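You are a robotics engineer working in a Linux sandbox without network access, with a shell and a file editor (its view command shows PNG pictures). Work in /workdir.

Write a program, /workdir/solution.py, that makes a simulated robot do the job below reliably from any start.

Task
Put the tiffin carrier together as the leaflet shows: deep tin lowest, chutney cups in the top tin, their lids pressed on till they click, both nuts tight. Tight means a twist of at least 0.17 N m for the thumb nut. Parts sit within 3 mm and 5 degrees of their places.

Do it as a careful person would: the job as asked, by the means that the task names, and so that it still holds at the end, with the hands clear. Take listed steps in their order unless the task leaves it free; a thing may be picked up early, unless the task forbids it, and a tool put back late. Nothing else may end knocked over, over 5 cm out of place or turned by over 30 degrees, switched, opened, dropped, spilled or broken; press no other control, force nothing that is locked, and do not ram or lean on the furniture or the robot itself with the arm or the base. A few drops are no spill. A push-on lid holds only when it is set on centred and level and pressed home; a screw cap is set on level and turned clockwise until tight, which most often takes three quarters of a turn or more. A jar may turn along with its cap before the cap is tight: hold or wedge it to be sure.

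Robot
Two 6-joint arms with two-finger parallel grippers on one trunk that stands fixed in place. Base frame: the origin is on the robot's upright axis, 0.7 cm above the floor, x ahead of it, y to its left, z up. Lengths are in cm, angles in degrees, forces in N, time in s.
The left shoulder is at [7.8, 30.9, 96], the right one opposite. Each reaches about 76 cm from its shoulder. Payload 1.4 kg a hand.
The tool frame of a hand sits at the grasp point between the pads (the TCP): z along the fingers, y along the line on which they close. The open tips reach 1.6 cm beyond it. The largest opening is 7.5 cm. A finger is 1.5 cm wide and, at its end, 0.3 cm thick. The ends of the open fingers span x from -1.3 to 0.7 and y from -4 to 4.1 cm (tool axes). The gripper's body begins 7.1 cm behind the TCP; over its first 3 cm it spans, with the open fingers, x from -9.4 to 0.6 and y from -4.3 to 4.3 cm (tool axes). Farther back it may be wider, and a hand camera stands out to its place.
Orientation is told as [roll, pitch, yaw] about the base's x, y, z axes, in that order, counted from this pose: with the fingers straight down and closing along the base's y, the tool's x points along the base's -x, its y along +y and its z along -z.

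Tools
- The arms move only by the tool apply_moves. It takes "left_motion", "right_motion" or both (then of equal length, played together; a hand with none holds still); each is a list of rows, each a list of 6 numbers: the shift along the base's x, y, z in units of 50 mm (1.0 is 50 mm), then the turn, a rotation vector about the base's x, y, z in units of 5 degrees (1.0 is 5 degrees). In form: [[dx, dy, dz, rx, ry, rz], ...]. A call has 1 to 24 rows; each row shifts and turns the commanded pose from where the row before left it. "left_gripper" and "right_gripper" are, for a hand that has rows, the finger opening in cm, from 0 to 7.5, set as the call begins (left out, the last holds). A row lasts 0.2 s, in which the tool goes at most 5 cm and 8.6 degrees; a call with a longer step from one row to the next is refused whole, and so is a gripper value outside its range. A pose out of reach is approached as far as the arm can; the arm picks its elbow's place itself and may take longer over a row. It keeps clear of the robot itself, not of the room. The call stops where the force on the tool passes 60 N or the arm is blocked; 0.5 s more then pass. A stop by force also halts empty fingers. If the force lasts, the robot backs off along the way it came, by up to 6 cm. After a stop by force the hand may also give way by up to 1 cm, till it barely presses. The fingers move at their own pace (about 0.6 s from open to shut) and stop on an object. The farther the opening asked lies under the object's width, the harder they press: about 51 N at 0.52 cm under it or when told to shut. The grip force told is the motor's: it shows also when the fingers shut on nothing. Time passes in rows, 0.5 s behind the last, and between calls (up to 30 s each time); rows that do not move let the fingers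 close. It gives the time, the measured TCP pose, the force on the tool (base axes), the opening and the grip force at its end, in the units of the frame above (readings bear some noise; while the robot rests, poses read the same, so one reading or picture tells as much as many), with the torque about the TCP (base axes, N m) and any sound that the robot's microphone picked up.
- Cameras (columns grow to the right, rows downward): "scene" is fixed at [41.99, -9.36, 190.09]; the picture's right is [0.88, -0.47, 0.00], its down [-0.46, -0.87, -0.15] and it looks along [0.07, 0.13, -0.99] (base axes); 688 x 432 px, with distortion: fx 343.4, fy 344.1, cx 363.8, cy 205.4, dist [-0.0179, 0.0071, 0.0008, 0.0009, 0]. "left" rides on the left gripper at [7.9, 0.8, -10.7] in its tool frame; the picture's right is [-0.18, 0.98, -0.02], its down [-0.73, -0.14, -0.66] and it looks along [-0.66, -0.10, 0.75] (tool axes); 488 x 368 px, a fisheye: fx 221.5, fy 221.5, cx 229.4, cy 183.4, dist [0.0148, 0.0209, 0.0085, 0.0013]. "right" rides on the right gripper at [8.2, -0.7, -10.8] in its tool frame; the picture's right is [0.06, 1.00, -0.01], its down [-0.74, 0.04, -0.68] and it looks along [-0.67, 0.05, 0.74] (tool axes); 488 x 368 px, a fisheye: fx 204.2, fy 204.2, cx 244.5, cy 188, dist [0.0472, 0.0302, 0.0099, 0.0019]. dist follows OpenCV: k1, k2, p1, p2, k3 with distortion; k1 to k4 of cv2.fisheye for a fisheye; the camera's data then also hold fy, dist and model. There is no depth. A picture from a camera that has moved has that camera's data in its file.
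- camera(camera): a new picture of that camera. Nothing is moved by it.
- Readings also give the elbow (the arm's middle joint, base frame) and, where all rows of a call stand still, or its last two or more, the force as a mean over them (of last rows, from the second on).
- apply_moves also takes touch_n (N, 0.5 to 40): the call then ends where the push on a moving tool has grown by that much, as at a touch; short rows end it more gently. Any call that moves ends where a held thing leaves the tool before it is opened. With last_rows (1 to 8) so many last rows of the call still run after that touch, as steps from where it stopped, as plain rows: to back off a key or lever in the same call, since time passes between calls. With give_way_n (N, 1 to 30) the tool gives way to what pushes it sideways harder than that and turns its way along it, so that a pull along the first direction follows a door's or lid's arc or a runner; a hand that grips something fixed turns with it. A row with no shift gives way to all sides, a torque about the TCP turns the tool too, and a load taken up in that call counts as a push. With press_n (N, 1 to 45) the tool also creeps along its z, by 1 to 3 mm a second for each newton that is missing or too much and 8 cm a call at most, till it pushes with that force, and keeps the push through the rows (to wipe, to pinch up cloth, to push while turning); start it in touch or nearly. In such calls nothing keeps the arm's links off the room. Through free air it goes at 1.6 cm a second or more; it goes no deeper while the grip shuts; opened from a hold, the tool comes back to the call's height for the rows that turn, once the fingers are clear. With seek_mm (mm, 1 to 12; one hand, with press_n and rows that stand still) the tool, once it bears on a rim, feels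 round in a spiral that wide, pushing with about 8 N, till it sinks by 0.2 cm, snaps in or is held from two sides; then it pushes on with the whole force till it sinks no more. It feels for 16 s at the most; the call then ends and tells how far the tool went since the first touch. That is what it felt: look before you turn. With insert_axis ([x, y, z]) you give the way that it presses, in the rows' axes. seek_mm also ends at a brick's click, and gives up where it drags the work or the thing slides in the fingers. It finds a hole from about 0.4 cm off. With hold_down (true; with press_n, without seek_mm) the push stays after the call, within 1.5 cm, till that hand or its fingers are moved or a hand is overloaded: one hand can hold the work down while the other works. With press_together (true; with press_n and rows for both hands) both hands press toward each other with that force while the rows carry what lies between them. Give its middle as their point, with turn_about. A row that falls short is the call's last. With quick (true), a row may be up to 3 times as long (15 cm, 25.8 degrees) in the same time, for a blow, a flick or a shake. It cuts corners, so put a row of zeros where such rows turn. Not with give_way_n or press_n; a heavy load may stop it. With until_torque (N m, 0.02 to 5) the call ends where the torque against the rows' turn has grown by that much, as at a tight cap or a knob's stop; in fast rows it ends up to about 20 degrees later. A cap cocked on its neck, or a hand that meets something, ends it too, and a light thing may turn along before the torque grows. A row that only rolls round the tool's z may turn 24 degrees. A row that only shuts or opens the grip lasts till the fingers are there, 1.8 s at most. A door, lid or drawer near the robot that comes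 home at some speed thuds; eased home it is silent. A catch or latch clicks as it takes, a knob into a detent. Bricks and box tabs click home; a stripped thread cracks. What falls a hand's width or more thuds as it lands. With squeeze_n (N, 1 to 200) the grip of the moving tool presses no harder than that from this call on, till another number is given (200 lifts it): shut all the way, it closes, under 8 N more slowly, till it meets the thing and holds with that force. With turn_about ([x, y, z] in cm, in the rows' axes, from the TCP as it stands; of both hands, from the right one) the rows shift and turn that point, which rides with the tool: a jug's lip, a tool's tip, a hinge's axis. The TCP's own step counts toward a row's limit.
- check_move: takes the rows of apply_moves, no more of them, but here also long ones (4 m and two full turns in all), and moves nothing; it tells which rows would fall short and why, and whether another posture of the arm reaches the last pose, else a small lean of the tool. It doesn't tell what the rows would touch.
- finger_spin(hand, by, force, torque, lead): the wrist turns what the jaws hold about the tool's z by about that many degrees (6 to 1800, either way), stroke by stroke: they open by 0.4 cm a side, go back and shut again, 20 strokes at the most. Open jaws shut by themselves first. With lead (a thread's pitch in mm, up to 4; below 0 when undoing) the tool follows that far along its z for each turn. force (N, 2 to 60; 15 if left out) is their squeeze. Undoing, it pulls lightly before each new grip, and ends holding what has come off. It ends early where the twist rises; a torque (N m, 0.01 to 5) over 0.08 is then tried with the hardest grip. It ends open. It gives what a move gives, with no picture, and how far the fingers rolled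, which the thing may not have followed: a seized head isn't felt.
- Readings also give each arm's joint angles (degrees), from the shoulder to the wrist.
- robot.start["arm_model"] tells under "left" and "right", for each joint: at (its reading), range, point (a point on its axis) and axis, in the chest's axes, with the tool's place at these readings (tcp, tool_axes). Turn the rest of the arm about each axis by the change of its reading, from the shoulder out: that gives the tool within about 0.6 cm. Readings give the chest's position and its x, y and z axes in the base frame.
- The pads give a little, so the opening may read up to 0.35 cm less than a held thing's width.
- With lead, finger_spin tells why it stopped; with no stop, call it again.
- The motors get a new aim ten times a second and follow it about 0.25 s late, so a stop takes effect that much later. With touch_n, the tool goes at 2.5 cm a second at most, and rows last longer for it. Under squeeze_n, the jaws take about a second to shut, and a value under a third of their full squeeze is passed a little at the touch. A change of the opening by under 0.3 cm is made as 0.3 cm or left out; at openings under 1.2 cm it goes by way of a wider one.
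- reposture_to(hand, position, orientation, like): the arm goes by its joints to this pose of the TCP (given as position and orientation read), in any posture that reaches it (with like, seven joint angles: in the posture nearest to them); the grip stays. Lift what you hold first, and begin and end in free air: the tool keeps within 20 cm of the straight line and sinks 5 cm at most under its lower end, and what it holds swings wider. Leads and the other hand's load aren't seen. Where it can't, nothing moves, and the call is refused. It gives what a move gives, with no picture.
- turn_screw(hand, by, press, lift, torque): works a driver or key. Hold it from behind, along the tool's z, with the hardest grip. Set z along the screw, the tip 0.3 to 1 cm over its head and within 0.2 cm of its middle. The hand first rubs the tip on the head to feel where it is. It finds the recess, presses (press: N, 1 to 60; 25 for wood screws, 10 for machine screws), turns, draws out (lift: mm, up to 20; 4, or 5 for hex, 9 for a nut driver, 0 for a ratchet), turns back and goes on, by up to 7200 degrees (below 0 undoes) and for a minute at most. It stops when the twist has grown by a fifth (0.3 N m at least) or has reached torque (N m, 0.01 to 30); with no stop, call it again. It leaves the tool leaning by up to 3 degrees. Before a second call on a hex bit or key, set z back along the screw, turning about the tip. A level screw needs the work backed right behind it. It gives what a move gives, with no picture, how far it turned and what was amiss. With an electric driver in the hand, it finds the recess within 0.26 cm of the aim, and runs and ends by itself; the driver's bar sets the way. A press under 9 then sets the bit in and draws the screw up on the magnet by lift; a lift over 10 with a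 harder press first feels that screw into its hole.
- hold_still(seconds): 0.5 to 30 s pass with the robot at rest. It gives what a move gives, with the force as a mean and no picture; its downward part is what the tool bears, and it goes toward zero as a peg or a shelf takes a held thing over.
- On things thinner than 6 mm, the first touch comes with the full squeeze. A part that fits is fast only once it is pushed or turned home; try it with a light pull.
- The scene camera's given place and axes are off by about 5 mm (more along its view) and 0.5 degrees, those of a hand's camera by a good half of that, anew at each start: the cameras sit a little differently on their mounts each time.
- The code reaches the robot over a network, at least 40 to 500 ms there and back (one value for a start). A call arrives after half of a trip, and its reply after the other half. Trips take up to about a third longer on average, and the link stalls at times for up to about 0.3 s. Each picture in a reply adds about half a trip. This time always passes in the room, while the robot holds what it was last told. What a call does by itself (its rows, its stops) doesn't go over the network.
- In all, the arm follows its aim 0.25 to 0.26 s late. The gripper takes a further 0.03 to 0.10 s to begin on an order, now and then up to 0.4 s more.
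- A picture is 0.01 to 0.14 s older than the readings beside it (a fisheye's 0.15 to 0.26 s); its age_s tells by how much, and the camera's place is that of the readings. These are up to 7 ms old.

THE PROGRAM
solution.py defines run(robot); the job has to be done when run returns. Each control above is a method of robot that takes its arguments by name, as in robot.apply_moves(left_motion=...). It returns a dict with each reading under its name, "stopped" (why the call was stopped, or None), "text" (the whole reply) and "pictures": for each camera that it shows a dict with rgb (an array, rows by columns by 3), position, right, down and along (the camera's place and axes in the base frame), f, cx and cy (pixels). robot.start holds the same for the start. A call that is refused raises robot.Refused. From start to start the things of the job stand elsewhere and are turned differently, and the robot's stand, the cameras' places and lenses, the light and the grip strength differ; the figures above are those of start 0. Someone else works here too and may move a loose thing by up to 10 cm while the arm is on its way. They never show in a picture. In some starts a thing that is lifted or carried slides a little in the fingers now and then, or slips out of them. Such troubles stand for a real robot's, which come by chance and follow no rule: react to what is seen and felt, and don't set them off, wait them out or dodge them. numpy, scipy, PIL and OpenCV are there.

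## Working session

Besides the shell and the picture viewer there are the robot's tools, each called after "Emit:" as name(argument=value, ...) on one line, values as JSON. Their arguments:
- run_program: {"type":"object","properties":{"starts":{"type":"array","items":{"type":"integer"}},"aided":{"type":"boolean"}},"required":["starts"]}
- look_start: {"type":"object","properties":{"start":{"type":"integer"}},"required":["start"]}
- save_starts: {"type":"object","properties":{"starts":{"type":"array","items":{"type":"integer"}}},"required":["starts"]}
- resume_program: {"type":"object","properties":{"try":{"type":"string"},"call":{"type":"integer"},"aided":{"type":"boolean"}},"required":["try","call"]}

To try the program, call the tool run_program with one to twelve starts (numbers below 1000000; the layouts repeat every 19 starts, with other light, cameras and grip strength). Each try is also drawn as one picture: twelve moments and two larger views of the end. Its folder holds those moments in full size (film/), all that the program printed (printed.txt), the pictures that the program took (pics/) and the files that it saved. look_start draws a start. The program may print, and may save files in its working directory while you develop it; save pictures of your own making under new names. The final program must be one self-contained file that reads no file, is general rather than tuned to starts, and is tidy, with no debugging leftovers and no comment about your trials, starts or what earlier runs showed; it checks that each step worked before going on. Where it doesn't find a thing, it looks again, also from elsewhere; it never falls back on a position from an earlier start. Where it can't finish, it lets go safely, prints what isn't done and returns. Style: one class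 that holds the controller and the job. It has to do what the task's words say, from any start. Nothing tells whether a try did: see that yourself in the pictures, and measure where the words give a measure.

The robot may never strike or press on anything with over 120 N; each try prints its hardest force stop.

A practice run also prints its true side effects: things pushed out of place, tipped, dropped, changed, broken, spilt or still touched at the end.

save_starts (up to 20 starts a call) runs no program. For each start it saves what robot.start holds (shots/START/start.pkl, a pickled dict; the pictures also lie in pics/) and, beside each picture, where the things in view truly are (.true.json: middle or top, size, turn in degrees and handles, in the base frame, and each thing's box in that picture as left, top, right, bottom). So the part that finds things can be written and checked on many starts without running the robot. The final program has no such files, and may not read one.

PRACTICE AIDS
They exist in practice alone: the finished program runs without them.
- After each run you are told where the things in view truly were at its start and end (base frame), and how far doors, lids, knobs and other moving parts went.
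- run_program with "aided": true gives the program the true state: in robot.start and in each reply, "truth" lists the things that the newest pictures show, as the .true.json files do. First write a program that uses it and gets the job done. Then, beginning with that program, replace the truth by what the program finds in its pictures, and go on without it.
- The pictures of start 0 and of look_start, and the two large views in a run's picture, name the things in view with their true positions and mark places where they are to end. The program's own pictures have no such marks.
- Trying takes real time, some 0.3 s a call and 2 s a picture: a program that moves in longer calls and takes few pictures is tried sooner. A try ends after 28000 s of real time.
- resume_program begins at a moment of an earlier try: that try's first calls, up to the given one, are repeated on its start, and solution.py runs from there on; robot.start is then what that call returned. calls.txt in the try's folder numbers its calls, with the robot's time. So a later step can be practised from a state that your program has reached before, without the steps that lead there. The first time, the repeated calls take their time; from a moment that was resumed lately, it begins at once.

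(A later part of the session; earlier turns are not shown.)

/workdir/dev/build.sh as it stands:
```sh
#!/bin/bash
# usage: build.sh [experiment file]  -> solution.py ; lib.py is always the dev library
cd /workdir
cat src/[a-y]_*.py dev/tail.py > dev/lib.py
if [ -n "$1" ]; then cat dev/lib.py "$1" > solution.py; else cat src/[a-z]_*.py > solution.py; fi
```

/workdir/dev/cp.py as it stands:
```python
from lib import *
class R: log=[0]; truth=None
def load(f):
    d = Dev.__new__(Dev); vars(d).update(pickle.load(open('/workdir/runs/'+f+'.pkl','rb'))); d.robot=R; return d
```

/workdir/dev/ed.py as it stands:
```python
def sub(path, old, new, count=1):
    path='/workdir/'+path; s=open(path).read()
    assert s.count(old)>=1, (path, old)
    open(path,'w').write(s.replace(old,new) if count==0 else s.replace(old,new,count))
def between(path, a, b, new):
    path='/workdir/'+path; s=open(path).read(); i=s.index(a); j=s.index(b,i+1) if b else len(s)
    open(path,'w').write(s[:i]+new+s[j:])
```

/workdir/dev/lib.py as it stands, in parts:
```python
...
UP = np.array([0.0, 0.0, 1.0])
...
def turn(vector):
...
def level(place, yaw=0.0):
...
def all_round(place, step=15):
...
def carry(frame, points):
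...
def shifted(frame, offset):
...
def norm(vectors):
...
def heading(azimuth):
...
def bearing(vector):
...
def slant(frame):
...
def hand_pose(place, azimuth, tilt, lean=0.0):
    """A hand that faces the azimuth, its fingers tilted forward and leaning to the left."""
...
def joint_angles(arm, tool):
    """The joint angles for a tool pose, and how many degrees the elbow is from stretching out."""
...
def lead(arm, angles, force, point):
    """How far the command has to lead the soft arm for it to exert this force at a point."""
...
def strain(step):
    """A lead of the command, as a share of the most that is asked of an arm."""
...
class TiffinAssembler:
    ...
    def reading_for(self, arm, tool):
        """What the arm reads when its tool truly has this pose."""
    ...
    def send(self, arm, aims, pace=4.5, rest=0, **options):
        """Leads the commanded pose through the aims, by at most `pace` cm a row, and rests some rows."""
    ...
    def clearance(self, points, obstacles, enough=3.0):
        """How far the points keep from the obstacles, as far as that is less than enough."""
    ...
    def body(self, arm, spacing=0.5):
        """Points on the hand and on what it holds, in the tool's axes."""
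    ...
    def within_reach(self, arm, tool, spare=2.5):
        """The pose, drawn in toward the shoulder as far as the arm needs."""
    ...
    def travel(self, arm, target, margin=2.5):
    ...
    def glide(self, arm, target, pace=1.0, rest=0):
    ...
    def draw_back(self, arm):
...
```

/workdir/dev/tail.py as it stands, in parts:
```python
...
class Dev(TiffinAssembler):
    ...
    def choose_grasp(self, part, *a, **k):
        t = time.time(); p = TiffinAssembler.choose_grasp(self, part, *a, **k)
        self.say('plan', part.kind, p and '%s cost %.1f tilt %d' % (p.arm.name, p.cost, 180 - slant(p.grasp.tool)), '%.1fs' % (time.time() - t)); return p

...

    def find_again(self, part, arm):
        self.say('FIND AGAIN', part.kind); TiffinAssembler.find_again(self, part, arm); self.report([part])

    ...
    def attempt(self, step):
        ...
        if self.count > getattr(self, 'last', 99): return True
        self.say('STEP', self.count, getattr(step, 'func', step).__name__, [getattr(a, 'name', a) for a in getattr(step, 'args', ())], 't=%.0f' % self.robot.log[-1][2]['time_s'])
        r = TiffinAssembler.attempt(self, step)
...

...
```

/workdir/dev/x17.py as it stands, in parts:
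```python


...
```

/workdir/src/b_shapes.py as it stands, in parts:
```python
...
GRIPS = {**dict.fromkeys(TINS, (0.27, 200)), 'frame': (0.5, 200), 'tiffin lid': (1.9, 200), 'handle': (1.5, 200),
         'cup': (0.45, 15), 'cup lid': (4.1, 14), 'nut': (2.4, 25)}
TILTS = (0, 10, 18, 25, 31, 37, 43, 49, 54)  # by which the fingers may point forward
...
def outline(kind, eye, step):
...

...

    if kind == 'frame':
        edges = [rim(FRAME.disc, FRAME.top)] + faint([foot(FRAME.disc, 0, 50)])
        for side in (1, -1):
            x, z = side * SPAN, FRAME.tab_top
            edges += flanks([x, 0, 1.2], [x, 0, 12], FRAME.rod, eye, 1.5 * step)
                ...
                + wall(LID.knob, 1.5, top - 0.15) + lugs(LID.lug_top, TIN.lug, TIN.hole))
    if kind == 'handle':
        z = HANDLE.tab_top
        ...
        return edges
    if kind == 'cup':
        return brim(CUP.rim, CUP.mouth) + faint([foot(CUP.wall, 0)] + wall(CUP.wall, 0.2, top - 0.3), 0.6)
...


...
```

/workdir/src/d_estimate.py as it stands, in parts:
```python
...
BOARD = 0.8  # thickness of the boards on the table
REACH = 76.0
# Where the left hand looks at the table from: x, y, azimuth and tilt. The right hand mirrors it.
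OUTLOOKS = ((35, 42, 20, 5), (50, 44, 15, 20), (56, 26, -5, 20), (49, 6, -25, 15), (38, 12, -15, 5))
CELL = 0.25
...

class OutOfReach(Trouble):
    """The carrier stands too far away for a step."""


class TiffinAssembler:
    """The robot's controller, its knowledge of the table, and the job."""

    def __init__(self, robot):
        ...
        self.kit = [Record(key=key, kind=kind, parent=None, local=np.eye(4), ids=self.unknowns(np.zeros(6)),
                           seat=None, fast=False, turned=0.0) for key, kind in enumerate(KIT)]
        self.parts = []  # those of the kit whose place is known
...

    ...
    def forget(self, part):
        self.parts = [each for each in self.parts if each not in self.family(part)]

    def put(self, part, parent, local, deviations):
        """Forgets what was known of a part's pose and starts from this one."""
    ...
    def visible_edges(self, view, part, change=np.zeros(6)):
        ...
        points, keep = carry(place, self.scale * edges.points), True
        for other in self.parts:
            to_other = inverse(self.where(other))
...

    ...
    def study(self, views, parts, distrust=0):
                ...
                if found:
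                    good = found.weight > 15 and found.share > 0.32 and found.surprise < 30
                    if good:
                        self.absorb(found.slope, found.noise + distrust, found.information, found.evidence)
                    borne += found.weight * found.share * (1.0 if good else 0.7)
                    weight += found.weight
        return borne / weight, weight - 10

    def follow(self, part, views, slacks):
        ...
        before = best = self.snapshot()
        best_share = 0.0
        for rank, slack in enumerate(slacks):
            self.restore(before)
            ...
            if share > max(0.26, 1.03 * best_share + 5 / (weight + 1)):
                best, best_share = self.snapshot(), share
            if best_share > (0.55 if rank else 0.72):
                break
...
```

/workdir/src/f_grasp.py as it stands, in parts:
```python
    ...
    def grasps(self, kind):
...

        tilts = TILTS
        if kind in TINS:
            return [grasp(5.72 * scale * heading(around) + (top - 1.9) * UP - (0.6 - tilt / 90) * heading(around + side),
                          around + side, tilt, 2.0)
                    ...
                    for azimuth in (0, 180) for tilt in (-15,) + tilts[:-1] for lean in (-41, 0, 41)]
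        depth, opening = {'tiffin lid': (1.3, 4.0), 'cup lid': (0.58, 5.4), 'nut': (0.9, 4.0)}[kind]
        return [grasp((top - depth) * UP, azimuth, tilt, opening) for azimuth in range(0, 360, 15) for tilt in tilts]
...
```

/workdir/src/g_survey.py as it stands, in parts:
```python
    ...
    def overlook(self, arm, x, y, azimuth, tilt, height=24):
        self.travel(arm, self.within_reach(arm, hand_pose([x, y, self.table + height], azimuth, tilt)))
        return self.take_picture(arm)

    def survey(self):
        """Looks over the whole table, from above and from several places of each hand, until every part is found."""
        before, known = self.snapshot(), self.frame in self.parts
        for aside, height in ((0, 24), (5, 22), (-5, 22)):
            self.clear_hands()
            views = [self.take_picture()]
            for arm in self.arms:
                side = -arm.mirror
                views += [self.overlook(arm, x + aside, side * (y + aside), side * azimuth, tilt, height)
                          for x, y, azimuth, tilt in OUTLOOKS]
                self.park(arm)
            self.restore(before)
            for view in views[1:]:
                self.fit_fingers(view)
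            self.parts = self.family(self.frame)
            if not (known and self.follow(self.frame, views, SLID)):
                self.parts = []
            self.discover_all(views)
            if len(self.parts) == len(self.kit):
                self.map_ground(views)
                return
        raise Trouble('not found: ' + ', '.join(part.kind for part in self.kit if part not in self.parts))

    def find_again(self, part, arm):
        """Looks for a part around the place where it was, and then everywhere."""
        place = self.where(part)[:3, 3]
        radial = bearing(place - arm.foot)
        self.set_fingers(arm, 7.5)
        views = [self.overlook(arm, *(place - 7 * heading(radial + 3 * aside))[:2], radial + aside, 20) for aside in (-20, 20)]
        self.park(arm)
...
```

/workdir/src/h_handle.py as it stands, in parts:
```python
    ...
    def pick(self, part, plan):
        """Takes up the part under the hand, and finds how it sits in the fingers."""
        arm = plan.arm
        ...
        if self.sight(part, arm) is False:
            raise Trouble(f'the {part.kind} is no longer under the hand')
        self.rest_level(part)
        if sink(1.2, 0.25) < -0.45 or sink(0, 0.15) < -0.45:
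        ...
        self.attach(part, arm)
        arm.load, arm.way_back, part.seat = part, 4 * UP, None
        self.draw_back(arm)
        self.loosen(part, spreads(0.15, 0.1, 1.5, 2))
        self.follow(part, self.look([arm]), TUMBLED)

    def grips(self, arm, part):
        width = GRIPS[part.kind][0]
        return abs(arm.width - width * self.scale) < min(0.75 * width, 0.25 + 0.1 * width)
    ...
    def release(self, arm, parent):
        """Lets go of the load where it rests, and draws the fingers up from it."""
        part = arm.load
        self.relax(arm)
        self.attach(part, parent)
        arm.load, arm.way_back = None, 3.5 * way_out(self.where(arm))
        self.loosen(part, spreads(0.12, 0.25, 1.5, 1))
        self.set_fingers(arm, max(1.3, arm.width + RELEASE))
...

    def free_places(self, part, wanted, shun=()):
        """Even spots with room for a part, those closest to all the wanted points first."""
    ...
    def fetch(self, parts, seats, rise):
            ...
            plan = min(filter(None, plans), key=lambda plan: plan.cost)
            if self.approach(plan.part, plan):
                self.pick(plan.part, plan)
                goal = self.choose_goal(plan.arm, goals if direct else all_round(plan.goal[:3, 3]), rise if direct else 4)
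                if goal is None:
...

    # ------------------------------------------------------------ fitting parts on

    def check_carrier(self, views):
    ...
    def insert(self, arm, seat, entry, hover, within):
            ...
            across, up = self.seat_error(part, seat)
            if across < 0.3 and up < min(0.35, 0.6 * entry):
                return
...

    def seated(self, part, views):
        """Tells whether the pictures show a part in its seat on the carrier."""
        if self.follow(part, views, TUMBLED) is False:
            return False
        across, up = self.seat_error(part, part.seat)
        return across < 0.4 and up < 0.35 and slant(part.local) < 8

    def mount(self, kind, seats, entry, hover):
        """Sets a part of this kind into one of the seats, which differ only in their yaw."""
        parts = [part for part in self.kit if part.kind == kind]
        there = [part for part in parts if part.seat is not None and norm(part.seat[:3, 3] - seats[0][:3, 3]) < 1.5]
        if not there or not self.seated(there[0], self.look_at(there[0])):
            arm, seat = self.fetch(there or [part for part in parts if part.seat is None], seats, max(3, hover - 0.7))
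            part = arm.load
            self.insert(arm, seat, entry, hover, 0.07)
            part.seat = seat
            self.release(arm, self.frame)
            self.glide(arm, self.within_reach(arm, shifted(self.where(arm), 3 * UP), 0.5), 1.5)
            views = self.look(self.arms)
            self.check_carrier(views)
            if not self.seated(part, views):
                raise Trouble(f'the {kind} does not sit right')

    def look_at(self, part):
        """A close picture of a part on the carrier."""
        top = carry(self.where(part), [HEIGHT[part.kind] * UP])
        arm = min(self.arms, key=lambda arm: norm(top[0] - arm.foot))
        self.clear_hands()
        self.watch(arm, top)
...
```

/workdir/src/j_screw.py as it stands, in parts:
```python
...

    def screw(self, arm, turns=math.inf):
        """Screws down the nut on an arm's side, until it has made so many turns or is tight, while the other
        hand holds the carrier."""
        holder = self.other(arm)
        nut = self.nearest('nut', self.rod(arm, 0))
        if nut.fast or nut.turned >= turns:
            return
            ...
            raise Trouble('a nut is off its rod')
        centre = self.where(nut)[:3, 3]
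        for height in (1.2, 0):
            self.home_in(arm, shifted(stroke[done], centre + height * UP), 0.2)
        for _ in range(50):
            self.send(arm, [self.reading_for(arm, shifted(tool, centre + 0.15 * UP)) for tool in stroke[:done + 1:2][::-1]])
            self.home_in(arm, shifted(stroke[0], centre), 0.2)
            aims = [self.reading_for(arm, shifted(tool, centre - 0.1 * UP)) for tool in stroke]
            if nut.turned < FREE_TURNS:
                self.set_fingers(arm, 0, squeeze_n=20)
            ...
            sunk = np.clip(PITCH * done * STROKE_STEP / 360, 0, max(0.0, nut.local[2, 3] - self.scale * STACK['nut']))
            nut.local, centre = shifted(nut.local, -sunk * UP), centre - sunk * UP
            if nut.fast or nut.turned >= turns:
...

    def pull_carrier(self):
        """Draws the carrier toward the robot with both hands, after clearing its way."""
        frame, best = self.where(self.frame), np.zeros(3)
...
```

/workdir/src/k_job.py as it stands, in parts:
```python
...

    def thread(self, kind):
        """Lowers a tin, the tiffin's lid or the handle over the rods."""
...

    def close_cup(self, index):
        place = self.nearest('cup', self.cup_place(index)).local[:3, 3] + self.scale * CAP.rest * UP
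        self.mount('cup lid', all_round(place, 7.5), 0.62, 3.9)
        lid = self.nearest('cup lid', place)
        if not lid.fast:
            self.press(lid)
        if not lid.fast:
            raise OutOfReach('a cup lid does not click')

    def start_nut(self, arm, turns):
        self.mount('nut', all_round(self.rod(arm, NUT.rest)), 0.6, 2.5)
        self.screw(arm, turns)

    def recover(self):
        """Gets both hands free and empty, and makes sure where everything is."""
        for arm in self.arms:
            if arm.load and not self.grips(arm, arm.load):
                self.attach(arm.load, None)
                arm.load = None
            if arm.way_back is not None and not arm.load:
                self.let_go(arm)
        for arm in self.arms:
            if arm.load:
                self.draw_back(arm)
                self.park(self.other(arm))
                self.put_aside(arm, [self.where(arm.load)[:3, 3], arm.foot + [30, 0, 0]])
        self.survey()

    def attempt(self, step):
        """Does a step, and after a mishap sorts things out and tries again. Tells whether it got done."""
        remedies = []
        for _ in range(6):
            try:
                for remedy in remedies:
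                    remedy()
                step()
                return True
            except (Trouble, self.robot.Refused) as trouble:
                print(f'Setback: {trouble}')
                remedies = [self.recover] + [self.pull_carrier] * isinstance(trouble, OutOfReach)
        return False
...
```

View /tmp/m1.png

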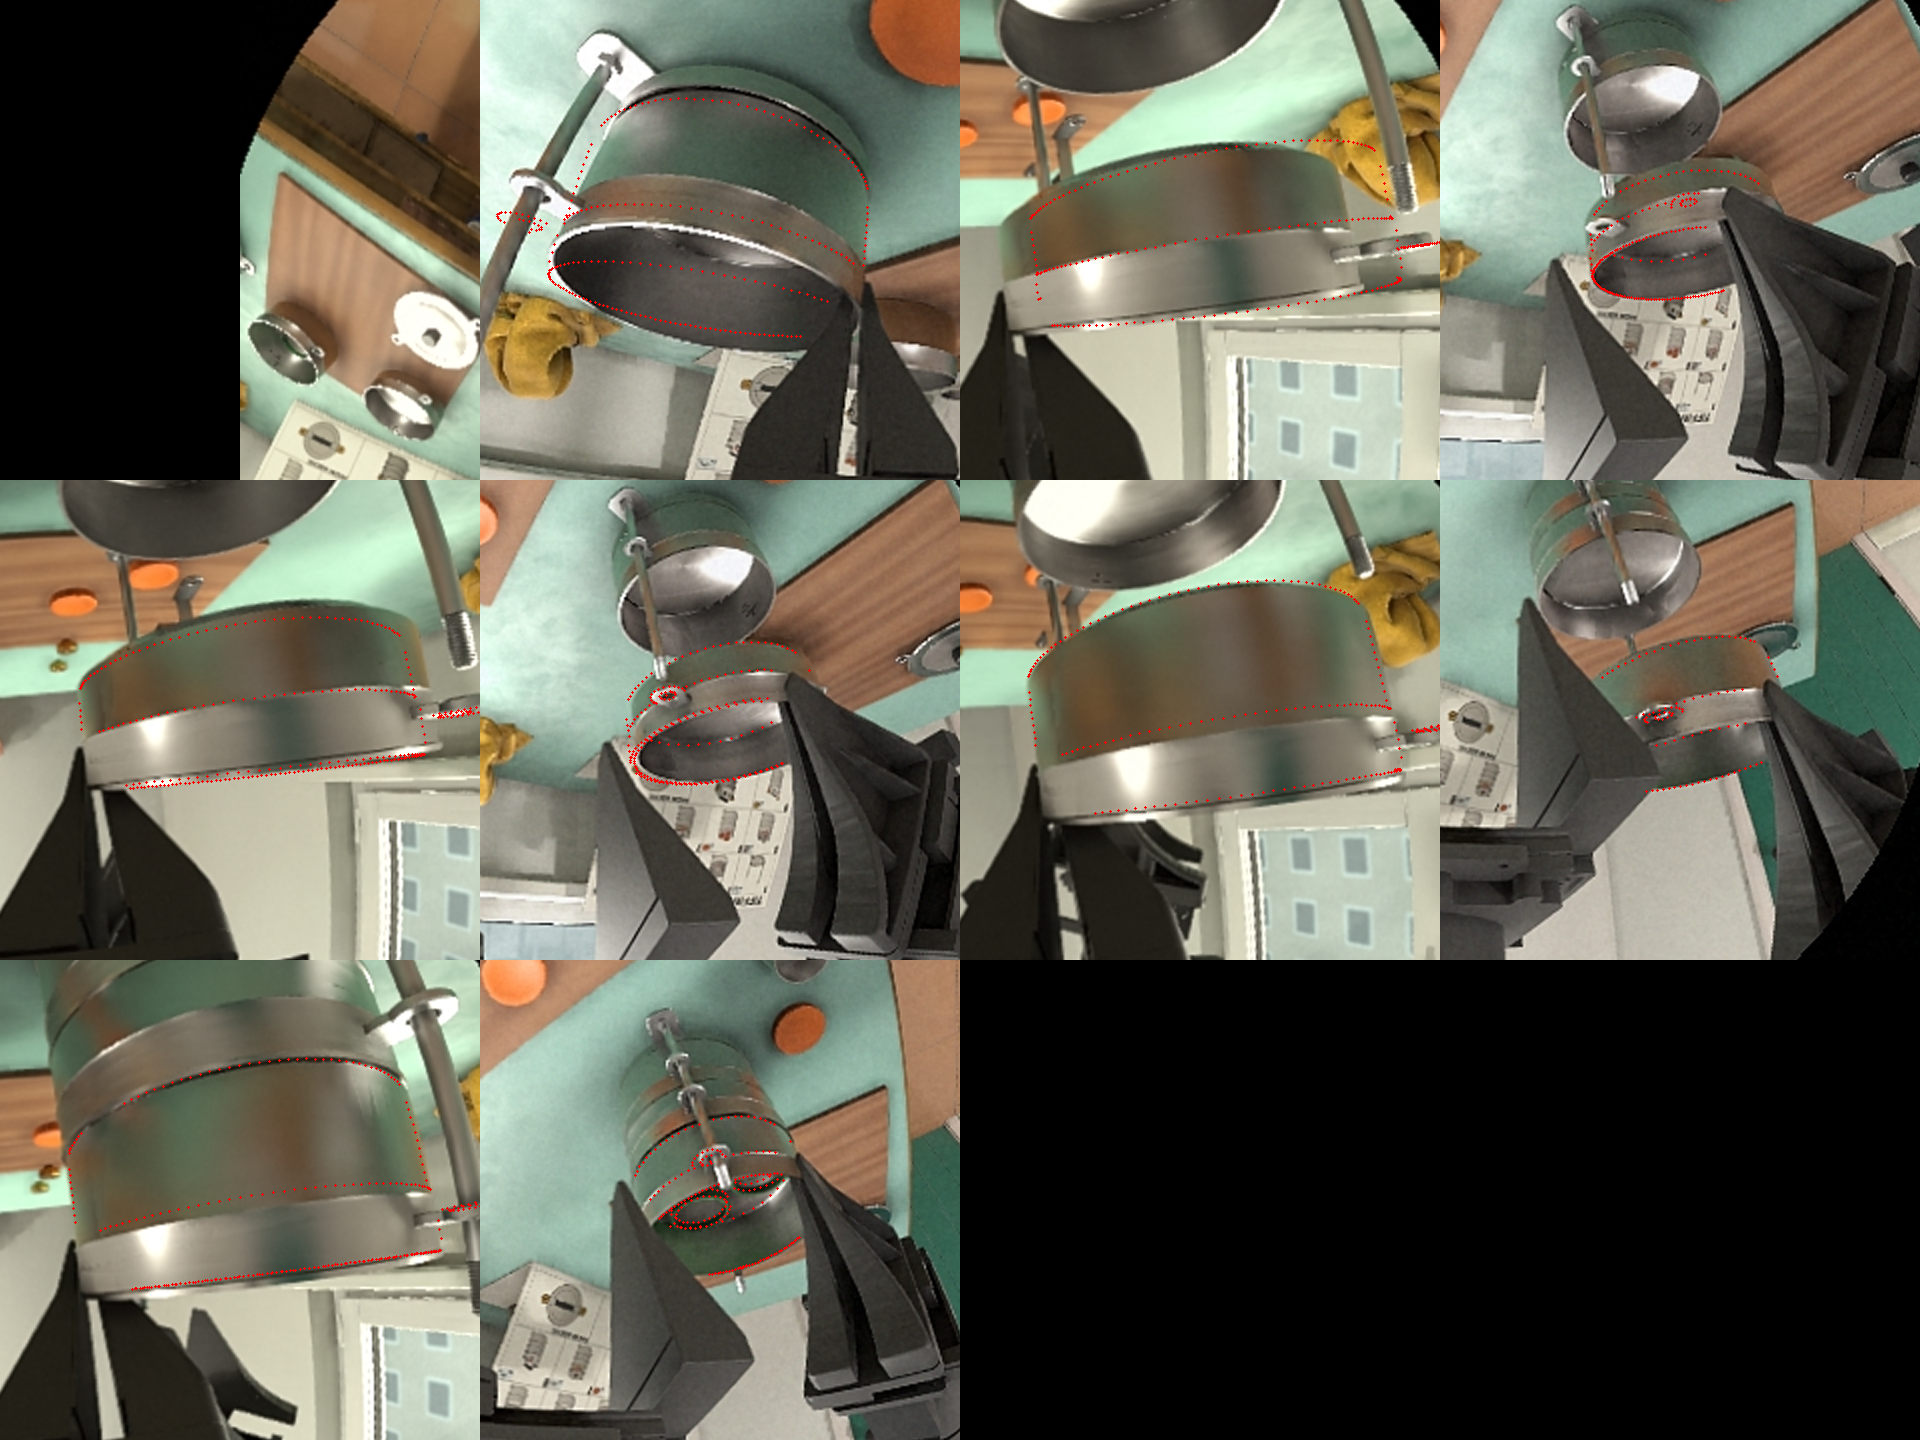

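```bash
cd /workdir/dev; export OMP_NUM_THREADS=1; cat > e.py <<'EOF'
from ed import *
sub('src/d_estimate.py','''                    good = found.weight > 15 and found.share > 0.32 and found.surprise < 30
                    if good:
                        self.absorb(found.slope, found.noise + distrust, found.information, found.evidence)
                    borne += found.weight * found.share * (1.0 if good else 0.7)
''','''                    if found.weight > 15 and found.share > 0.32 and found.surprise < 30:
                        self.absorb(found.slope, found.noise + distrust, found.information, found.evidence)
                    borne += found.weight * found.share / (1 + (found.surprise / 35) ** 2)
''')
sub('src/d_estimate.py','if best_share > (0.55 if rank else 0.72):','if best_share > (0.64 if rank else 0.72) or rank == 1 and best_rank == 0 and best_share > 0.5:')
sub('src/d_estimate.py','best, best_share = self.snapshot(), share','best, best_share, best_rank = self.snapshot(), share, rank')
sub('src/d_estimate.py','        best_share = 0.0\n','        best_share, best_rank = 0.0, None\n')
EOF
python e.py; bash build.sh dev/x17.py;
python t43.py 0 cup > /tmp/a.txt & python t43.py 1 > /tmp/b.txt; wait; cat /tmp/a.txt /tmp/b.txt | grep -v "'cup'" | grep -v ", 1)"| grep -v _cup.pkl
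```

```text
028_start7_1290_cuplid.pkl ['0.31/19'] [  0.25  -0.03  -0.61   0.7  -14.38  -2.01]
('cup lid', 2) 24 median 0.12 0.39(0.4F 30<63) 0.66(0.6F 31<63) 0.55(0.3 47<73) 0.79(0.5F 40<64) 0.24(0.4 63<64) 1.03(1.1 55<68) 0.36(0.4 54<61) 0.37(0.7F 39<61) 0.62(0.4 44<68)
('deep tin', 2) 12 median 0.01
('handle', 2) 3 median 0.15 0.33(0.7 70<73)
('shallow tin', 2) 18 median 0.05 0.64(0.9 61<52) 1.19(1.0 53<52) 0.71(1.1 60<52) 0.16(0.4 64<64) 0.17(0.5 65<64) 0.18(1.2 66<64)
('tiffin lid', 2) 6 median 0.09 0.73(0.8 58<53) 0.77(0.7 58<53)
('top tin', 2) 9 median 0.03 0.28(1.0 61<62) 0.28(0.6 63<62) 0.26(2.3 60<62)
bad 47 of 138 cpu 41
('cup lid', 2) 21 median 0.14 0.40(0.7 68<69) 0.48(0.4 43<77) 0.18(0.4 76<77) 0.45(1.1 62<69) 0.41(0.5 68<69) 0.66(0.7 50<73) 0.19(0.3 60<70) 0.50(0.9 55<55) 0.27(0.4 29<55) 0.86(0.6 56<66)
('deep tin', 2) 12 median 0.02
('handle', 2) 6 median 0.08 0.32(0.7 68<64)
('shallow tin', 2) 18 median 0.07 1.38(0.7 45<49) 0.50(1.0 40<49) 0.99(1.1 39<49)
('tiffin lid', 2) 3 median 0.10 0.20(0.9 58<62)
('top tin', 2) 9 median 0.03 0.23(0.6 50<52) 0.49(0.5 56<52) 0.20(1.3 53<52)
bad 61 of 141 cpu 40
```

```bash
cd /workdir/dev; export OMP_NUM_THREADS=1; cat > e.py <<'EOF'
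from ed import *
between('src/f_grasp.py',"        if kind == 'cup':","        if kind == 'handle':","")
sub('src/f_grasp.py',"'tiffin lid': (1.3, 4.0), ","'tiffin lid': (1.3, 4.0), 'cup': (1.0, 5.4), ")
sub('src/f_grasp.py',"- (0.6 - tilt / 90) *","+ (tilt / 36 - 0.7) *")
sub('src/f_grasp.py',"        tilts = TILTS\n","")
sub('src/f_grasp.py',"tilts","TILTS",0)
sub('src/b_shapes.py',"'cup': (0.45, 15)","'cup': (3.8, 16)")
EOF
python e.py; bash build.sh dev/x17.py; cat > t44.py <<'EOF'
from cp import *
import sys
for y in (float(sys.argv[1]),):
  for x in (38,42,46,50,54,58):
    d=load('028_start0/cp_01'); d.say=lambda *a:None; d.mean[:]=0
    F=d.frame.local=level([x,y,d.table],-90); d.parts=[d.frame]; out=[]
    d.travel=lambda arm,t,*a: out.append('w%d'%norm(carry(t,arm.mount[:3,3])-mid)); d.set_fingers=lambda *a,**k:None
    def add(kind,seats,rise,watch=True):
        global mid
        p=[p for p in d.kit if p.kind==kind and p not in d.parts][0]
        pl=d.choose_grasp(p,F@seats[0],[F@seats[0]],rise); out.append(kind[:1]+kind[-3:-2]+':'+(pl and '%s%.1f/%d'%(pl.arm.name[0],pl.cost,180.5-slant(pl.grasp.tool)) or 'None'))
        if pl and watch:
            tops=carry(F@seats[0],MARKS[kind]); tops[:,2]=d.table+16; mid=tops.mean(0)
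            d.watch(d.other(pl.arm),tops,[shifted(pl.goal@pl.grasp.tool,h*UP) for h in (0,rise/2,rise+.7)])
        p.parent,p.local=d.frame,seats[0]; d.parts.append(p); return p
    for k in TINS: add(k,[level(STACK[k]*UP)],17.5-STACK[k],k[0]=='d')
    for s in seat_places()[::-1]: add('cup',[level(s+10.37*UP)],5.6,False)
    for s in seat_places()[::-1]:
        p=add('cup lid',[level(s+12.95*UP)],3.2); arm,o=d.plan_press(p); t=shifted(o,d.where(p)[:3,3])
        out.append('%dN'%max(f for f in range(5,70) if strain(lead(arm,joint_angles(arm,t)[0],-f*UP,carry(t,FINGERTIP)))<=1))
    for k in ('tiffin lid','handle'): add(k,[level(STACK[k]*UP)],3.4,False)
    for arm in d.arms:
        p=add('nut',[level(d.rod(arm,15.7))],3,False)
        try: s=d.plan_stroke(arm,p,[]); out.append('%d/%d'%(3*len(s),180.5-slant(s[0])))
        except Trouble: out.append('-')
    print(x,y,*out,flush=True)
EOF
python t44.py 0 > /tmp/a.txt & python t44.py 10 > /tmp/b.txt; wait; cat /tmp/a.txt /tmp/b.txt; python - <<'EOF'
import json,glob,numpy as np
for k in range(19):
    T=json.load(open(glob.glob(f'/workdir/shots/{k}/pics/*scene*.true.json')[0]))['things']
    f=[t for t in T if t['name']=='tiffin frame'][0]; c=np.array(f['centre'][:2])
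    print(k,c,(f['yaw'])%180-90,[(t['name'][-3:],(np.array(t['centre'][:2])-c).round().tolist()) for t in T if 'board' not in t['name'] and t is not f and abs(t['centre'][1]-c[1])<14 and t['centre'][0]<c[0]],[(t['name'][:3],(np.array(t['centre'][:2])-c).round().tolist(),t['yaw']%180-90) for t in T if 'board' in t['name']])
print([(t['name'],t['size']) for t in T if 'board' in t['name']])
EOF
```

```text
38 0.0 dt:l1.5/10 w30 st:l1.4/10 tt:l1.5/10 cc:l3.0/0 cc:l2.9/0 cc:r2.9/0 cl:l3.1/10 w30 69N cl:l3.3/10 w34 69N cl:r3.3/10 w34 69N tl:l1.6/18 hd:l1.8/18 nn:l1.8/18 141/25 nn:r1.8/18 141/25
42 0.0 dt:l1.6/18 w30 st:l1.5/18 tt:l1.6/18 cc:l3.2/10 cc:r3.6/43 cc:l3.6/43 cl:l3.2/10 w30 69N cl:r4.1/43 w25 65N cl:l4.1/43 w25 65N tl:l1.6/18 hd:l1.9/25 nn:l1.9/18 135/25 nn:r1.9/18 135/25
46 0.0 dt:l1.7/25 w30 st:l1.6/18 tt:l1.6/18 cc:l3.7/10 cc:r3.6/43 cc:l3.6/43 cl:l3.4/18 w35 61N cl:r4.1/43 w25 55N cl:l4.1/43 w25 55N tl:l1.8/25 hd:l2.3/37 nn:l1.9/25 135/25 nn:r1.9/25 135/25
50 0.0 dt:l1.8/25 w30 st:l1.7/25 tt:l1.8/25 cc:None cc:r3.6/43 cc:l3.6/43 cl:l3.7/25 w34 51N cl:r4.2/43 w25 41N cl:l4.2/43 w25 41N tl:l2.0/31 hd:l2.9/49 nn:l2.1/31 117/25 nn:r2.1/31 117/25
54 0.0 dt:l2.1/31 w30 st:l2.0/31 tt:l2.1/31 cc:None cc:r3.7/49 cc:l3.7/49 cl:l4.2/31 w30 39N cl:r4.3/43 w25 33N cl:l4.3/43 w25 33N tl:l2.2/37 hd:l5.0/41 nn:l2.4/37 111/43 nn:r2.4/37 111/43
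58 0.0 dt:l2.5/43 w30 st:l2.4/37 tt:l2.5/43 cc:None cc:r4.1/54 cc:l4.1/54 cl:l5.7/37 w30 32N cl:r4.7/54 w26 27N cl:l4.7/54 w26 27N tl:l2.6/43 hd:l5.3/42 nn:l2.8/43 105/54 nn:r2.8/43 105/54
38 10.0 dt:l1.4/10 w29 st:l1.4/10 tt:l1.4/10 cc:l2.6/0 cc:l2.5/0 cc:l3.6/43 cl:l3.0/10 w30 69N cl:l3.0/0 w35 69N cl:l4.1/37 w30 69N tl:l1.5/10 hd:l1.7/18 nn:l1.7/10 123/25 nn:l1.8/18 141/25
42 10.0 dt:l1.5/10 w30 st:l1.4/10 tt:l1.5/10 cc:l2.7/0 cc:l2.6/0 cc:l3.6/43 cl:l3.0/10 w29 69N cl:l3.1/0 w35 69N cl:l4.1/43 w25 69N tl:l1.6/18 hd:l1.8/18 nn:l1.8/0 123/25 nn:l1.8/18 135/25
46 10.0 dt:l1.6/10 w30 st:l1.5/10 tt:l1.5/18 cc:l3.0/10 cc:l3.0/0 cc:l3.6/43 cl:l3.1/10 w29 69N cl:l3.4/0 w30 69N cl:l4.1/43 w25 63N tl:l1.6/18 hd:l1.9/15 nn:l2.0/25 123/25 nn:l2.0/25 117/31
50 10.0 dt:l1.8/25 w30 st:l1.5/18 tt:l1.6/18 cc:l3.2/10 cc:r3.8/49 cc:l3.6/43 cl:l3.2/10 w30 68N cl:r4.5/49 w25 57N cl:l4.1/43 w25 49N tl:l1.7/25 hd:l2.6/37 nn:l2.1/25 117/25 nn:r2.4/37 117/49
54 10.0 dt:l1.9/31 w30 st:l1.6/18 tt:l1.7/25 cc:l4.1/18 cc:r4.2/54 cc:l3.6/43 cl:l3.4/18 w34 57N cl:r4.8/54 w26 43N cl:l4.2/43 w30 37N tl:l1.9/31 hd:l4.8/41 nn:l2.3/31 105/25 nn:r2.8/43 105/49
58 10.0 dt:l2.0/31 w35 st:l2.0/31 tt:l2.0/31 cc:None cc:l6.9/54 cc:l3.8/49 cl:l3.8/25 w34 43N cl:l7.0/54 33N cl:l4.4/43 w35 30N tl:l2.2/37 hd:l4.8/41 nn:l2.6/37 93/37 nn:r3.3/49 99/54
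0 [59.6 -3.3] -13.0 [('cup', [-11.0, 0.0]), ('nut', [-17.0, -8.0])] [('cup', [-2.0, -23.0], -4.0)]
1 [ 59.  -10.8] -1.0 [('cup', [-15.0, -7.0]), ('lid', [-15.0, 0.0])] [('cup', [-4.0, -22.0], -9.0), ('tin', [3.0, 26.0], -9.0)]
2 [48.5 -3.9] -16.0 [('cup', [-11.0, -14.0]), ('cup', [-13.0, -0.0])] [('cup', [-1.0, -24.0], -7.0), ('tin', [6.0, 24.0], -7.0)]
3 [52.5  3.6] 15.0 [('lid', [-12.0, -12.0]), ('nut', [-9.0, -6.0])] [('tin', [-4.0, 29.0], 9.0)]
4 [48.8 -5.3] -28.0 [('cup', [-10.0, 9.0]), ('cup', [-14.0, -0.0]), ('lid', [-14.0, -11.0])] [('cup', [1.0, -23.0], -5.0), ('tin', [1.0, 34.0], -5.0)]
5 [50.9 -5.3] 5.0 [('lid', [-12.0, 2.0])] [('tin', [2.0, 27.0], -4.0), ('cup', [-2.0, -22.0], -4.0)]
6 [56.9  7.9] -2.0 [('cup', [-11.0, 1.0]), ('cup', [-17.0, 4.0])] [('tin', [-3.0, 30.0], -4.0)]
7 [ 55.  -11.6] -29.0 [('cup', [-14.0, -4.0]), ('cup', [-22.0, -12.0]), ('lid', [-11.0, 3.0])] [('cup', [-7.0, -24.0], -14.0), ('tin', [6.0, 26.0], -18.0)]
8 [55.  -2.3] -24.0 [('cup', [-12.0, -9.0]), ('cup', [-12.0, -3.0]), ('lid', [-2.0, -12.0]), ('lid', [-11.0, 5.0])] [('cup', [-6.0, -20.0], -12.0), ('tin', [3.0, 28.0], -9.0)]
9 [63.2 -1.7] 10.0 [('cup', [-14.0, -6.0]), ('nut', [-16.0, 6.0])] [('cup', [-7.0, -23.0], -9.0)]
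10 [55.7 -0.4] -13.0 [('cup', [-14.0, 5.0]), ('lid', [-14.0, -7.0])] [('cup', [-2.0, -24.0], 3.0), ('tin', [-3.0, 26.0], 0.0)]
11 [55.4 -2.3] -27.0 [('cup', [-12.0, 5.0]), ('cup', [-10.0, -2.0]), ('lid', [-4.0, -13.0])] []
12 [59.7  4. ] 9.0 [('cup', [-18.0, -14.0]), ('lid', [-11.0, 0.0])] []
13 [50.9  2. ] -2.0 [('cup', [-10.0, -6.0]), ('nut', [-7.0, 8.0])] [('cup', [-4.0, -24.0], -12.0), ('tin', [7.0, 25.0], -12.0)]
14 [52.7 -3.6] 18.0 [('cup', [-19.0, -13.0]), ('lid', [-15.0, -5.0])] [('cup', [-6.0, -23.0], -9.0), ('tin', [2.0, 27.0], -5.0)]
15 [50.8 -9. ] 0.0 [('cup', [-18.0, -14.0]), ('cup', [-10.0, -2.0])] [('cup', [-6.0, -23.0], -13.0), ('tin', [6.0, 24.0], -13.0)]
16 [52.1 15.7] 4.0 [('lid', [-14.0, -5.0])] [('tin', [-2.0, 27.0], 5.0), ('cup', [2.0, -22.0], 5.0)]
17 [60.   0.5] 11.0 [('lid', [-19.0, -4.0]), ('lid', [-16.0, -12.0]), ('nut', [-2.0, -13.0])] [('tin', [-5.0, 26.0], 1.0), ('cup', [-4.0, -22.0], 2.0)]
18 [51.6  7.6] 1.0 [('nut', [-18.0, -6.0])] [('cup', [-5.0, -23.0], -10.0), ('tin', [4.0, 25.0], -9.0)]
[('cup board', [21.6, 25.2, 0.8]), ('tin board', [29.9, 29.9, 0.8])]
```

```bash
cd /workdir/dev; export OMP_NUM_THREADS=1; cat > e.py <<'EOF'
from ed import *
sub('src/f_grasp.py',"'cup': (1.0, 5.4)","'cup': (0.8, 5.4)")
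sub('src/b_shapes.py',"'cup': (3.8, 16)","'cup': (3.8, 28)")
sub('src/f_grasp.py',"        if kind == 'handle':","""        if kind == 'frame':
            return [grasp(SPAN * scale * heading(around) + (top - 3.2) * UP + 0.3 * heading(around + side), around + side, tilt, 2.5)
                    for around in (0, 180) for side in (60, 75, 90, 105, 120, -60, -75, -90, -105, -120) for tilt in TILTS[3:7]]
        if kind == 'handle':""")
between('src/d_estimate.py','class OutOfReach','class TiffinAssembler','')
sub('src/d_estimate.py',"seat=None, fast=False,","seat=None, askew=False, fast=False,")
sub('src/d_estimate.py',"REACH = 76.0\n","REACH = 76.0\nHANDY = np.array([43.0, -5.0, 0.0])  # where the carrier is best worked on\n")
sub('src/d_estimate.py',"""if each not in self.family(part)]
""","""if each not in self.family(part)]
        self.attach(part, None)
""")
sub('src/h_handle.py','OutOfReach','Trouble',0); sub('src/j_screw.py','OutOfReach','Trouble',0)
between('src/j_screw.py','\n    def pull_carrier',None,'')
between('src/g_survey.py','    def survey(','    def find_again(','''    def survey(self):
        """Looks over the whole table, from above and from several places of each hand, until every part is found."""
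        before, known = self.snapshot(), self.parts
        for aside, height in ((0, 24), (5, 22), (-5, 22)):
            self.clear_hands()
            views = [self.take_picture()]
            for arm in self.arms:
                side = -arm.mirror
                views += [self.overlook(arm, x + aside, side * (y + aside), side * azimuth, tilt, height)
                          for x, y, azimuth, tilt in OUTLOOKS]
                self.park(arm)
            self.restore(before)
            self.parts = list(known)
            for view in views[1:]:
                self.fit_fingers(view)
            for part in known:
                if part.parent is None and not self.follow(part, views, SLID if part is self.frame else STIRRED[:2]):
                    self.forget(part)
            self.discover_all(views)
            for part in self.kit:
                if part not in self.parts and part.seat is not None and self.frame in self.parts:
                    self.put(part, self.frame, part.seat, STIRRED[1])  # it is not on the table, so look on the carrier
                    self.parts.append(part)
            if len(self.parts) == len(self.kit):
                self.map_ground(views)
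                return
        raise Trouble('not found: ' + ', '.join(part.kind for part in self.kit if part not in self.parts))

''')
sub('src/g_survey.py','''        self.travel(arm, self.within_reach(arm, hand_pose([x, y, self.table + height], azimuth, tilt)))
''','''        tools = [self.within_reach(arm, hand_pose([x, y, self.table + height + rise], azimuth, tilt)) for rise in (0, 2, 4, 6)]
        obstacles = self.obstacles()
        self.travel(arm, max(tools, key=lambda tool: -1 if tool is None else self.clearance(carry(tool, self.body(arm)), obstacles)))
''')
sub('src/h_handle.py','''        """Takes up the part under the hand, and finds how it sits in the fingers."""''','''        """Takes up the part under the hand, and finds how it sits in the fingers. Tells whether it was still there."""''')
sub('src/h_handle.py','''            raise Trouble(f'the {part.kind} is no longer under the hand')
''','''            self.draw_back(arm)
            self.find_again(part, arm)
            return False
''')
sub('src/h_handle.py','arm.load, arm.way_back, part.seat = part, 4 * UP, None','arm.load, arm.way_back, part.seat, part.askew = part, 4 * UP, None, False')
sub('src/h_handle.py','''        self.follow(part, self.look([arm]), TUMBLED)

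''','''        self.follow(part, self.look([arm]), TUMBLED)
        return True

''')
between('src/h_handle.py','    def free_places(','        for other in self.parts:','''    def evenness(self):
        """How far each cell is from a board's edge."""
        flat = (np.abs(self.wood) > 0.4) & (cv2.morphologyEx(np.sign(self.wood), cv2.MORPH_GRADIENT, np.ones((3, 3))) == 0)
        return CELL * cv2.distanceTransform(flat.astype(np.uint8), cv2.DIST_L2, 5)

    def free_places(self, part, wanted, shun=()):
        """Even spots with room for a part, those closest to all the wanted points first."""
        radius, carrier = RADIUS[part.kind], self.where(self.frame)[:3, 3]
        free = (self.evenness() > min(5.0, radius + 0.7)) & (self.inland > radius + 2) & (self.inland < 38 - radius)
        free &= norm((GRID - carrier)[..., :2]) < 48
''')
sub('src/h_handle.py','''            if self.approach(plan.part, plan):
                self.pick(plan.part, plan)
''','''            if self.approach(plan.part, plan) and self.pick(plan.part, plan):
''')
sub('src/h_handle.py','''    # ------------------------------------------------------------ fitting parts on
''','''    def relocate(self, part, choices):
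        """Moves a part to the first of the choices that a hand can take it to. Each is a list of poses."""
        for _ in range(4):
            self.rest_level(part)
            plan = next(filter(None, (self.choose_grasp(part, self.where(part), goals, 4) for goals in choices)), None)
            if plan and self.approach(part, plan) and self.pick(part, plan):
                return self.set_down(plan.arm, plan.goal)
        raise Trouble(f'the {part.kind} cannot be moved')

    # ------------------------------------------------------------ fitting parts on
''')
sub('src/h_handle.py','''        part = arm.load

        def above(height):
            return self.holding_pose(arm, self.where(self.frame) @ seat, height)
''','''        part, clicks = arm.load, self.clicks
        part.seat = seat

        def above(height):
            return self.holding_pose(arm, self.where(self.frame) @ seat, height)
''')
sub('src/h_handle.py','if across < 0.3 and up < min(0.35, 0.6 * entry):','if self.clicks > clicks or across < 0.3 and up < min(0.35, 0.6 * entry):')
between('src/h_handle.py','    def seated(','    def look_at(','''    def seated(self, part, views):
        """Tells whether the pictures show a part in its seat on the carrier. A cup's lid may yet lean on the cup."""
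        if self.follow(part, views, TUMBLED) is False or self.seat_error(part, part.seat)[1] < -0.8:
            self.forget(part)
            raise Trouble(f'the {part.kind} is not to be seen on the carrier')
        across, up = self.seat_error(part, part.seat)
        leeway = 1.6 if part.kind == 'cup lid' else 1.0
        return across < 0.4 and up < 0.35 * leeway and slant(part.local) < 8 * leeway

    def mount(self, kind, seats, entry, hover):
        """Sets a part of this kind into one of the seats, which differ only in their yaw. Returns that part."""
        parts = [part for part in self.kit if part.kind == kind]
        there = [part for part in parts if part.parent is self.frame and norm(part.seat[:3, 3] - seats[0][:3, 3]) < 1.5]
        if there and (there[0].fast or self.seated(there[0], self.look_at(there[0])) and not there[0].askew):
            return there[0]
        arm, seat = self.fetch(there or [part for part in parts if part.parent is None], seats, max(3, hover - 0.7))
        part, clicks = arm.load, self.clicks
        self.insert(arm, seat, entry, hover, 0.07)
        self.release(arm, self.frame)
        part.fast = kind == 'cup lid' and self.clicks > clicks
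        self.glide(arm, self.within_reach(arm, shifted(self.where(arm), 3 * UP), 0.5), 1.5)
        views = self.look(self.arms)
        self.check_carrier(views)
        if not self.seated(part, views):
            raise Trouble(f'the {kind} does not sit right')
        return part

''')
sub('src/j_screw.py','''        centre = self.where(nut)[:3, 3]
        for height in (1.2, 0):
            self.home_in(arm, shifted(stroke[done], centre + height * UP), 0.2)
        for _ in range(50):
            self.send(arm, [self.reading_for(arm, shifted(tool, centre + 0.15 * UP)) for tool in stroke[:done + 1:2][::-1]])
            self.home_in(arm, shifted(stroke[0], centre), 0.2)
            aims = [self.reading_for(arm, shifted(tool, centre - 0.1 * UP)) for tool in stroke]
''','''        centre = home = self.where(nut)[:3, 3]
        for height in (1.2, 0):
            self.home_in(arm, shifted(stroke[done], centre + height * UP), 0.2)
        for _ in range(50):
            self.send(arm, [self.reading_for(arm, shifted(tool, centre + 0.15 * UP)) for tool in stroke[:done + 1:2][::-1]])
            self.check_carrier(self.look([arm]))
            centre = self.where(nut)[:3, 3]
            self.home_in(arm, shifted(stroke[0], centre), 0.2)
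            # Each stroke drags the carrier a little, so it also leads it back.
            homeward = np.linspace(0, 0.6, len(stroke))[:, None] * (home - centre) * [1, 1, 0]
            aims = [self.reading_for(arm, shifted(tool, centre + back - 0.1 * UP)) for tool, back in zip(stroke, homeward)]
''')
sub('src/j_screw.py','nut.local, centre = shifted(nut.local, -sunk * UP), centre - sunk * UP','nut.local = shifted(nut.local, -sunk * UP)')
between('src/k_job.py','    def close_cup(',None,'''    def close_cup(self, index):
        place = self.nearest('cup', self.cup_place(index)).local[:3, 3] + self.scale * CAP.rest * UP
        lid = self.mount('cup lid', all_round(place, 7.5), 0.62, 3.9)
        if not lid.fast:
            self.press(lid)
        if not lid.fast:
            lid.askew = True
            raise Trouble('a cup lid does not click')

    def start_nut(self, arm, turns):
        self.screw(arm, self.mount('nut', all_round(self.rod(arm, NUT.rest)), 0.6, 2.5), turns)

    def tighten_nut(self, arm):
        nut = self.nearest('nut', self.rod(arm, 0))
        nut.fast = False
        self.screw(arm, nut, math.inf)

    def empty_hands(self):
        """Gets both hands free, and puts down what they hold."""
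        for arm in self.arms:
            if arm.load and not self.grips(arm, arm.load):
                self.forget(arm.load)
                arm.load = None
            if arm.way_back is not None and not arm.load:
                self.let_go(arm)
        for arm in self.arms:
            if arm.load:
                self.draw_back(arm)
                self.park(self.other(arm))
                self.put_aside(arm, [self.where(arm.load)[:3, 3], arm.foot + [30, 0, 0]])
        self.clear_hands()

    def attempt(self, step):
        """Does a step, and after a mishap sorts things out and tries again. Tells whether it got done."""
        for count in range(6):
            try:
                if count:
                    self.empty_hands()
                    self.survey()
                step()
                return True
            except (Trouble, self.robot.Refused) as trouble:
                print(f'Setback: {trouble}')
        return False

    def assemble(self):
        steps = [('finding the parts', self.survey), ('placing the frame', self.place_frame)]
        steps += [(kind, partial(self.thread, kind)) for kind in TINS]
        steps += [(f'cup {3 - index}', partial(self.put_cup, index)) for index in (2, 1, 0)]
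        steps += [(f'lid of cup {3 - index}', partial(self.close_cup, index)) for index in (2, 1, 0)]
        steps += [(kind, partial(self.thread, kind)) for kind in ('tiffin lid', 'handle')]
        # A nut that is driven home alone levers the handle up, so the first one is only run down.
        steps += [('left nut', partial(self.start_nut, self.left, FREE_TURNS)),
                  ('right nut', partial(self.start_nut, self.right, math.inf))]
        steps += [(f'tightening the {arm.name} nut', partial(self.tighten_nut, arm)) for arm in self.arms]
        while steps and self.attempt(steps[0][1]):
            steps.pop(0)
        self.attempt(self.empty_hands)
        print('Not done: ' + ', '.join(name for name, _ in steps) if steps else 'The tiffin carrier is put together.')
''')
sub('src/j_screw.py','''    def screw(self, arm, turns=math.inf):
        """Screws down the nut on an arm's side, until it has made so many turns or is tight, while the other
        hand holds the carrier."""
        holder = self.other(arm)
        nut = self.nearest('nut', self.rod(arm, 0))
''','''    def screw(self, arm, nut, turns):
        """Screws down a nut until it has made so many turns or is tight, while the other hand holds the carrier."""
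        holder = self.other(arm)
''')
sub('src/k_job.py','''    def thread(self, kind):''','''    def place_frame(self):
        """Stands the frame near the robot and square to it, where the arms press hardest and have most room to turn."""
        even = self.evenness() * (self.wood < 0)
        free = (even > 6.8) & (self.inland > 9.5) & (self.inland < 30)
        for side in (SPAN, -SPAN):
            free &= on_grid(even, GRID + [0, side, 0]) > 2.2
        for part in self.kit[1:]:
            if RADIUS[part.kind] > 5:
                free &= norm((GRID - self.where(part)[:3, 3])[..., :2]) > 17
        here = self.where(self.frame)[:3, 3] * [1, 1, 0]
        spot = min([here, *GRID[free]], key=lambda spot: norm((spot - HANDY) * [1, 0.4, 0]))
        if norm(spot - here) < 3:
            return
        for part in self.kit[1:]:
            if RADIUS[part.kind] < 5 and norm((self.where(part)[:3, 3] - spot)[:2]) < 13.5:
                places = self.free_places(part, [spot + [4, -14, 0]], [spot, here])
                self.relocate(part, [all_round(place) for place in places])
        self.relocate(self.frame, [[level(spot + self.table * UP, bearing(spot) + side) for side in (90, -90)]])
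        place = self.where(self.frame)
        self.assume(self.frame, None, level([*place[:2, 3], self.table], bearing(place[:3, 0])), spreads(9, 0.15, 0.15, 90))

    def thread(self, kind):''')
sub('dev/tail.py',"self.robot.log[-1][2]['time_s']","[e[2]['time_s'] for e in self.robot.log if 'time_s' in e[2]][-1]")
sub('dev/tail.py',"        self.say('plan', part.kind, p and","        self.say('plan', part.kind, part.key, p and")
EOF
python e.py; bash build.sh dev/x17.py; cat sv.py | head -40; cat all32.sh; sed -n 1,30p t32.py
```

```text
from lib import *
import glob, sys
class R: log=[0]; truth=None
def survey(k):
    state, pics, truth = pickle.load(open(f'/workdir/surveys/{k}.pkl', 'rb'))
    d = Dev.__new__(Dev); vars(d).update(state); d.robot = R(); d.robot.truth = truth; views = []; d.wood = np.zeros(GRID.shape[:2]); d.inland = d.wood + 9; d.kit = [Record(key=key, kind=kind, parent=None, local=np.eye(4), ids=d.unknowns(np.zeros(6))) for key, kind in enumerate(KIT)]; d.frame = d.kit[0]
    for p in pics:
        v = open_view(p['pic']); v.arm, v.angles, v.reading, v.depth, v.fits = p['arm'], p['angles'], p['reading'], p['depth'].astype(float), {}; views.append(v)
    return d, views
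KS = sorted(int(f.split('/')[-1][:-4]) for f in glob.glob('/workdir/surveys/*.pkl'))
def nearest(d, place):
    if d.frame in d.parts and len(d.parts) > 1: place = place - d.where(d.frame)[:3, 3] + [t for t in d.robot.truth if t['name'] == 'tiffin frame'][0]['centre']
    t = min([t for t in d.robot.truth if t['name'] in KIND], key=lambda t: norm(place[:2] - t['centre'][:2])); e = norm(place[:2] - t['centre'][:2])
    return (KIND[t['name']] if e < 2.2 else '-'), e, t
export OMP_NUM_THREADS=1; K=$(ls ../surveys | sed 's/.pkl//' | sort -n); python t32.py $(echo "$K" | awk 'NR%2') > /tmp/a.txt & python t32.py $(echo "$K" | awk 'NR%2==0') > /tmp/b.txt; wait; cat /tmp/a.txt /tmp/b.txt | tr '\n' ';'; echo; python t33.py
from sv import *
for k in map(int, sys.argv[1:]):
    d, views = survey(k); t0 = time.time(); rows = []
    def rated(part, *a):
        rating = Dev.try_at(d, part, *a)
        T = d.where(part); name, e, t = nearest(d, carry(T, HEIGHT[part.kind] / 2 * UP)); rows.append((k, part.kind, name, rating, np.zeros(1), T[:3, 3])); return rating
    d.try_at = rated; d.discover_all(views); bad = [p.kind + ' missing' for p in d.kit if p not in d.parts]
    for p in d.parts:
        T = d.where(p); name, e, t = nearest(d, carry(T, HEIGHT[p.kind] / 2 * UP)); yaw = wrapped(bearing(T[:3, 0]) - t['yaw'], 360 if p.kind == 'top tin' else 180) * (RADIUS[p.kind] > 5)
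        if name != p.kind or abs(yaw) > 4 or abs(slant(T) - t['tilt']) > 5: bad.append('%s is %s yaw %.0f tilt %.0f/%d' % (p.kind, name, yaw, slant(T), t['tilt']))
    print(k, '%.0fs' % (time.time() - t0), len(rows), d.shares[-1], *bad); pickle.dump(rows, open('/tmp/rows_%d.pkl' % k, 'wb'))
    if d.frame in d.parts:
        d.map_ground(views); im = np.dstack([128 + 127 * d.wood] * 3); im[d.inland < 0, 0] = 255; im[d.inland < 0, 1:] *= .5; cv2.imwrite('/tmp/wood_%02d.png' % k, im[::-1, ::-1].astype(np.uint8))
```

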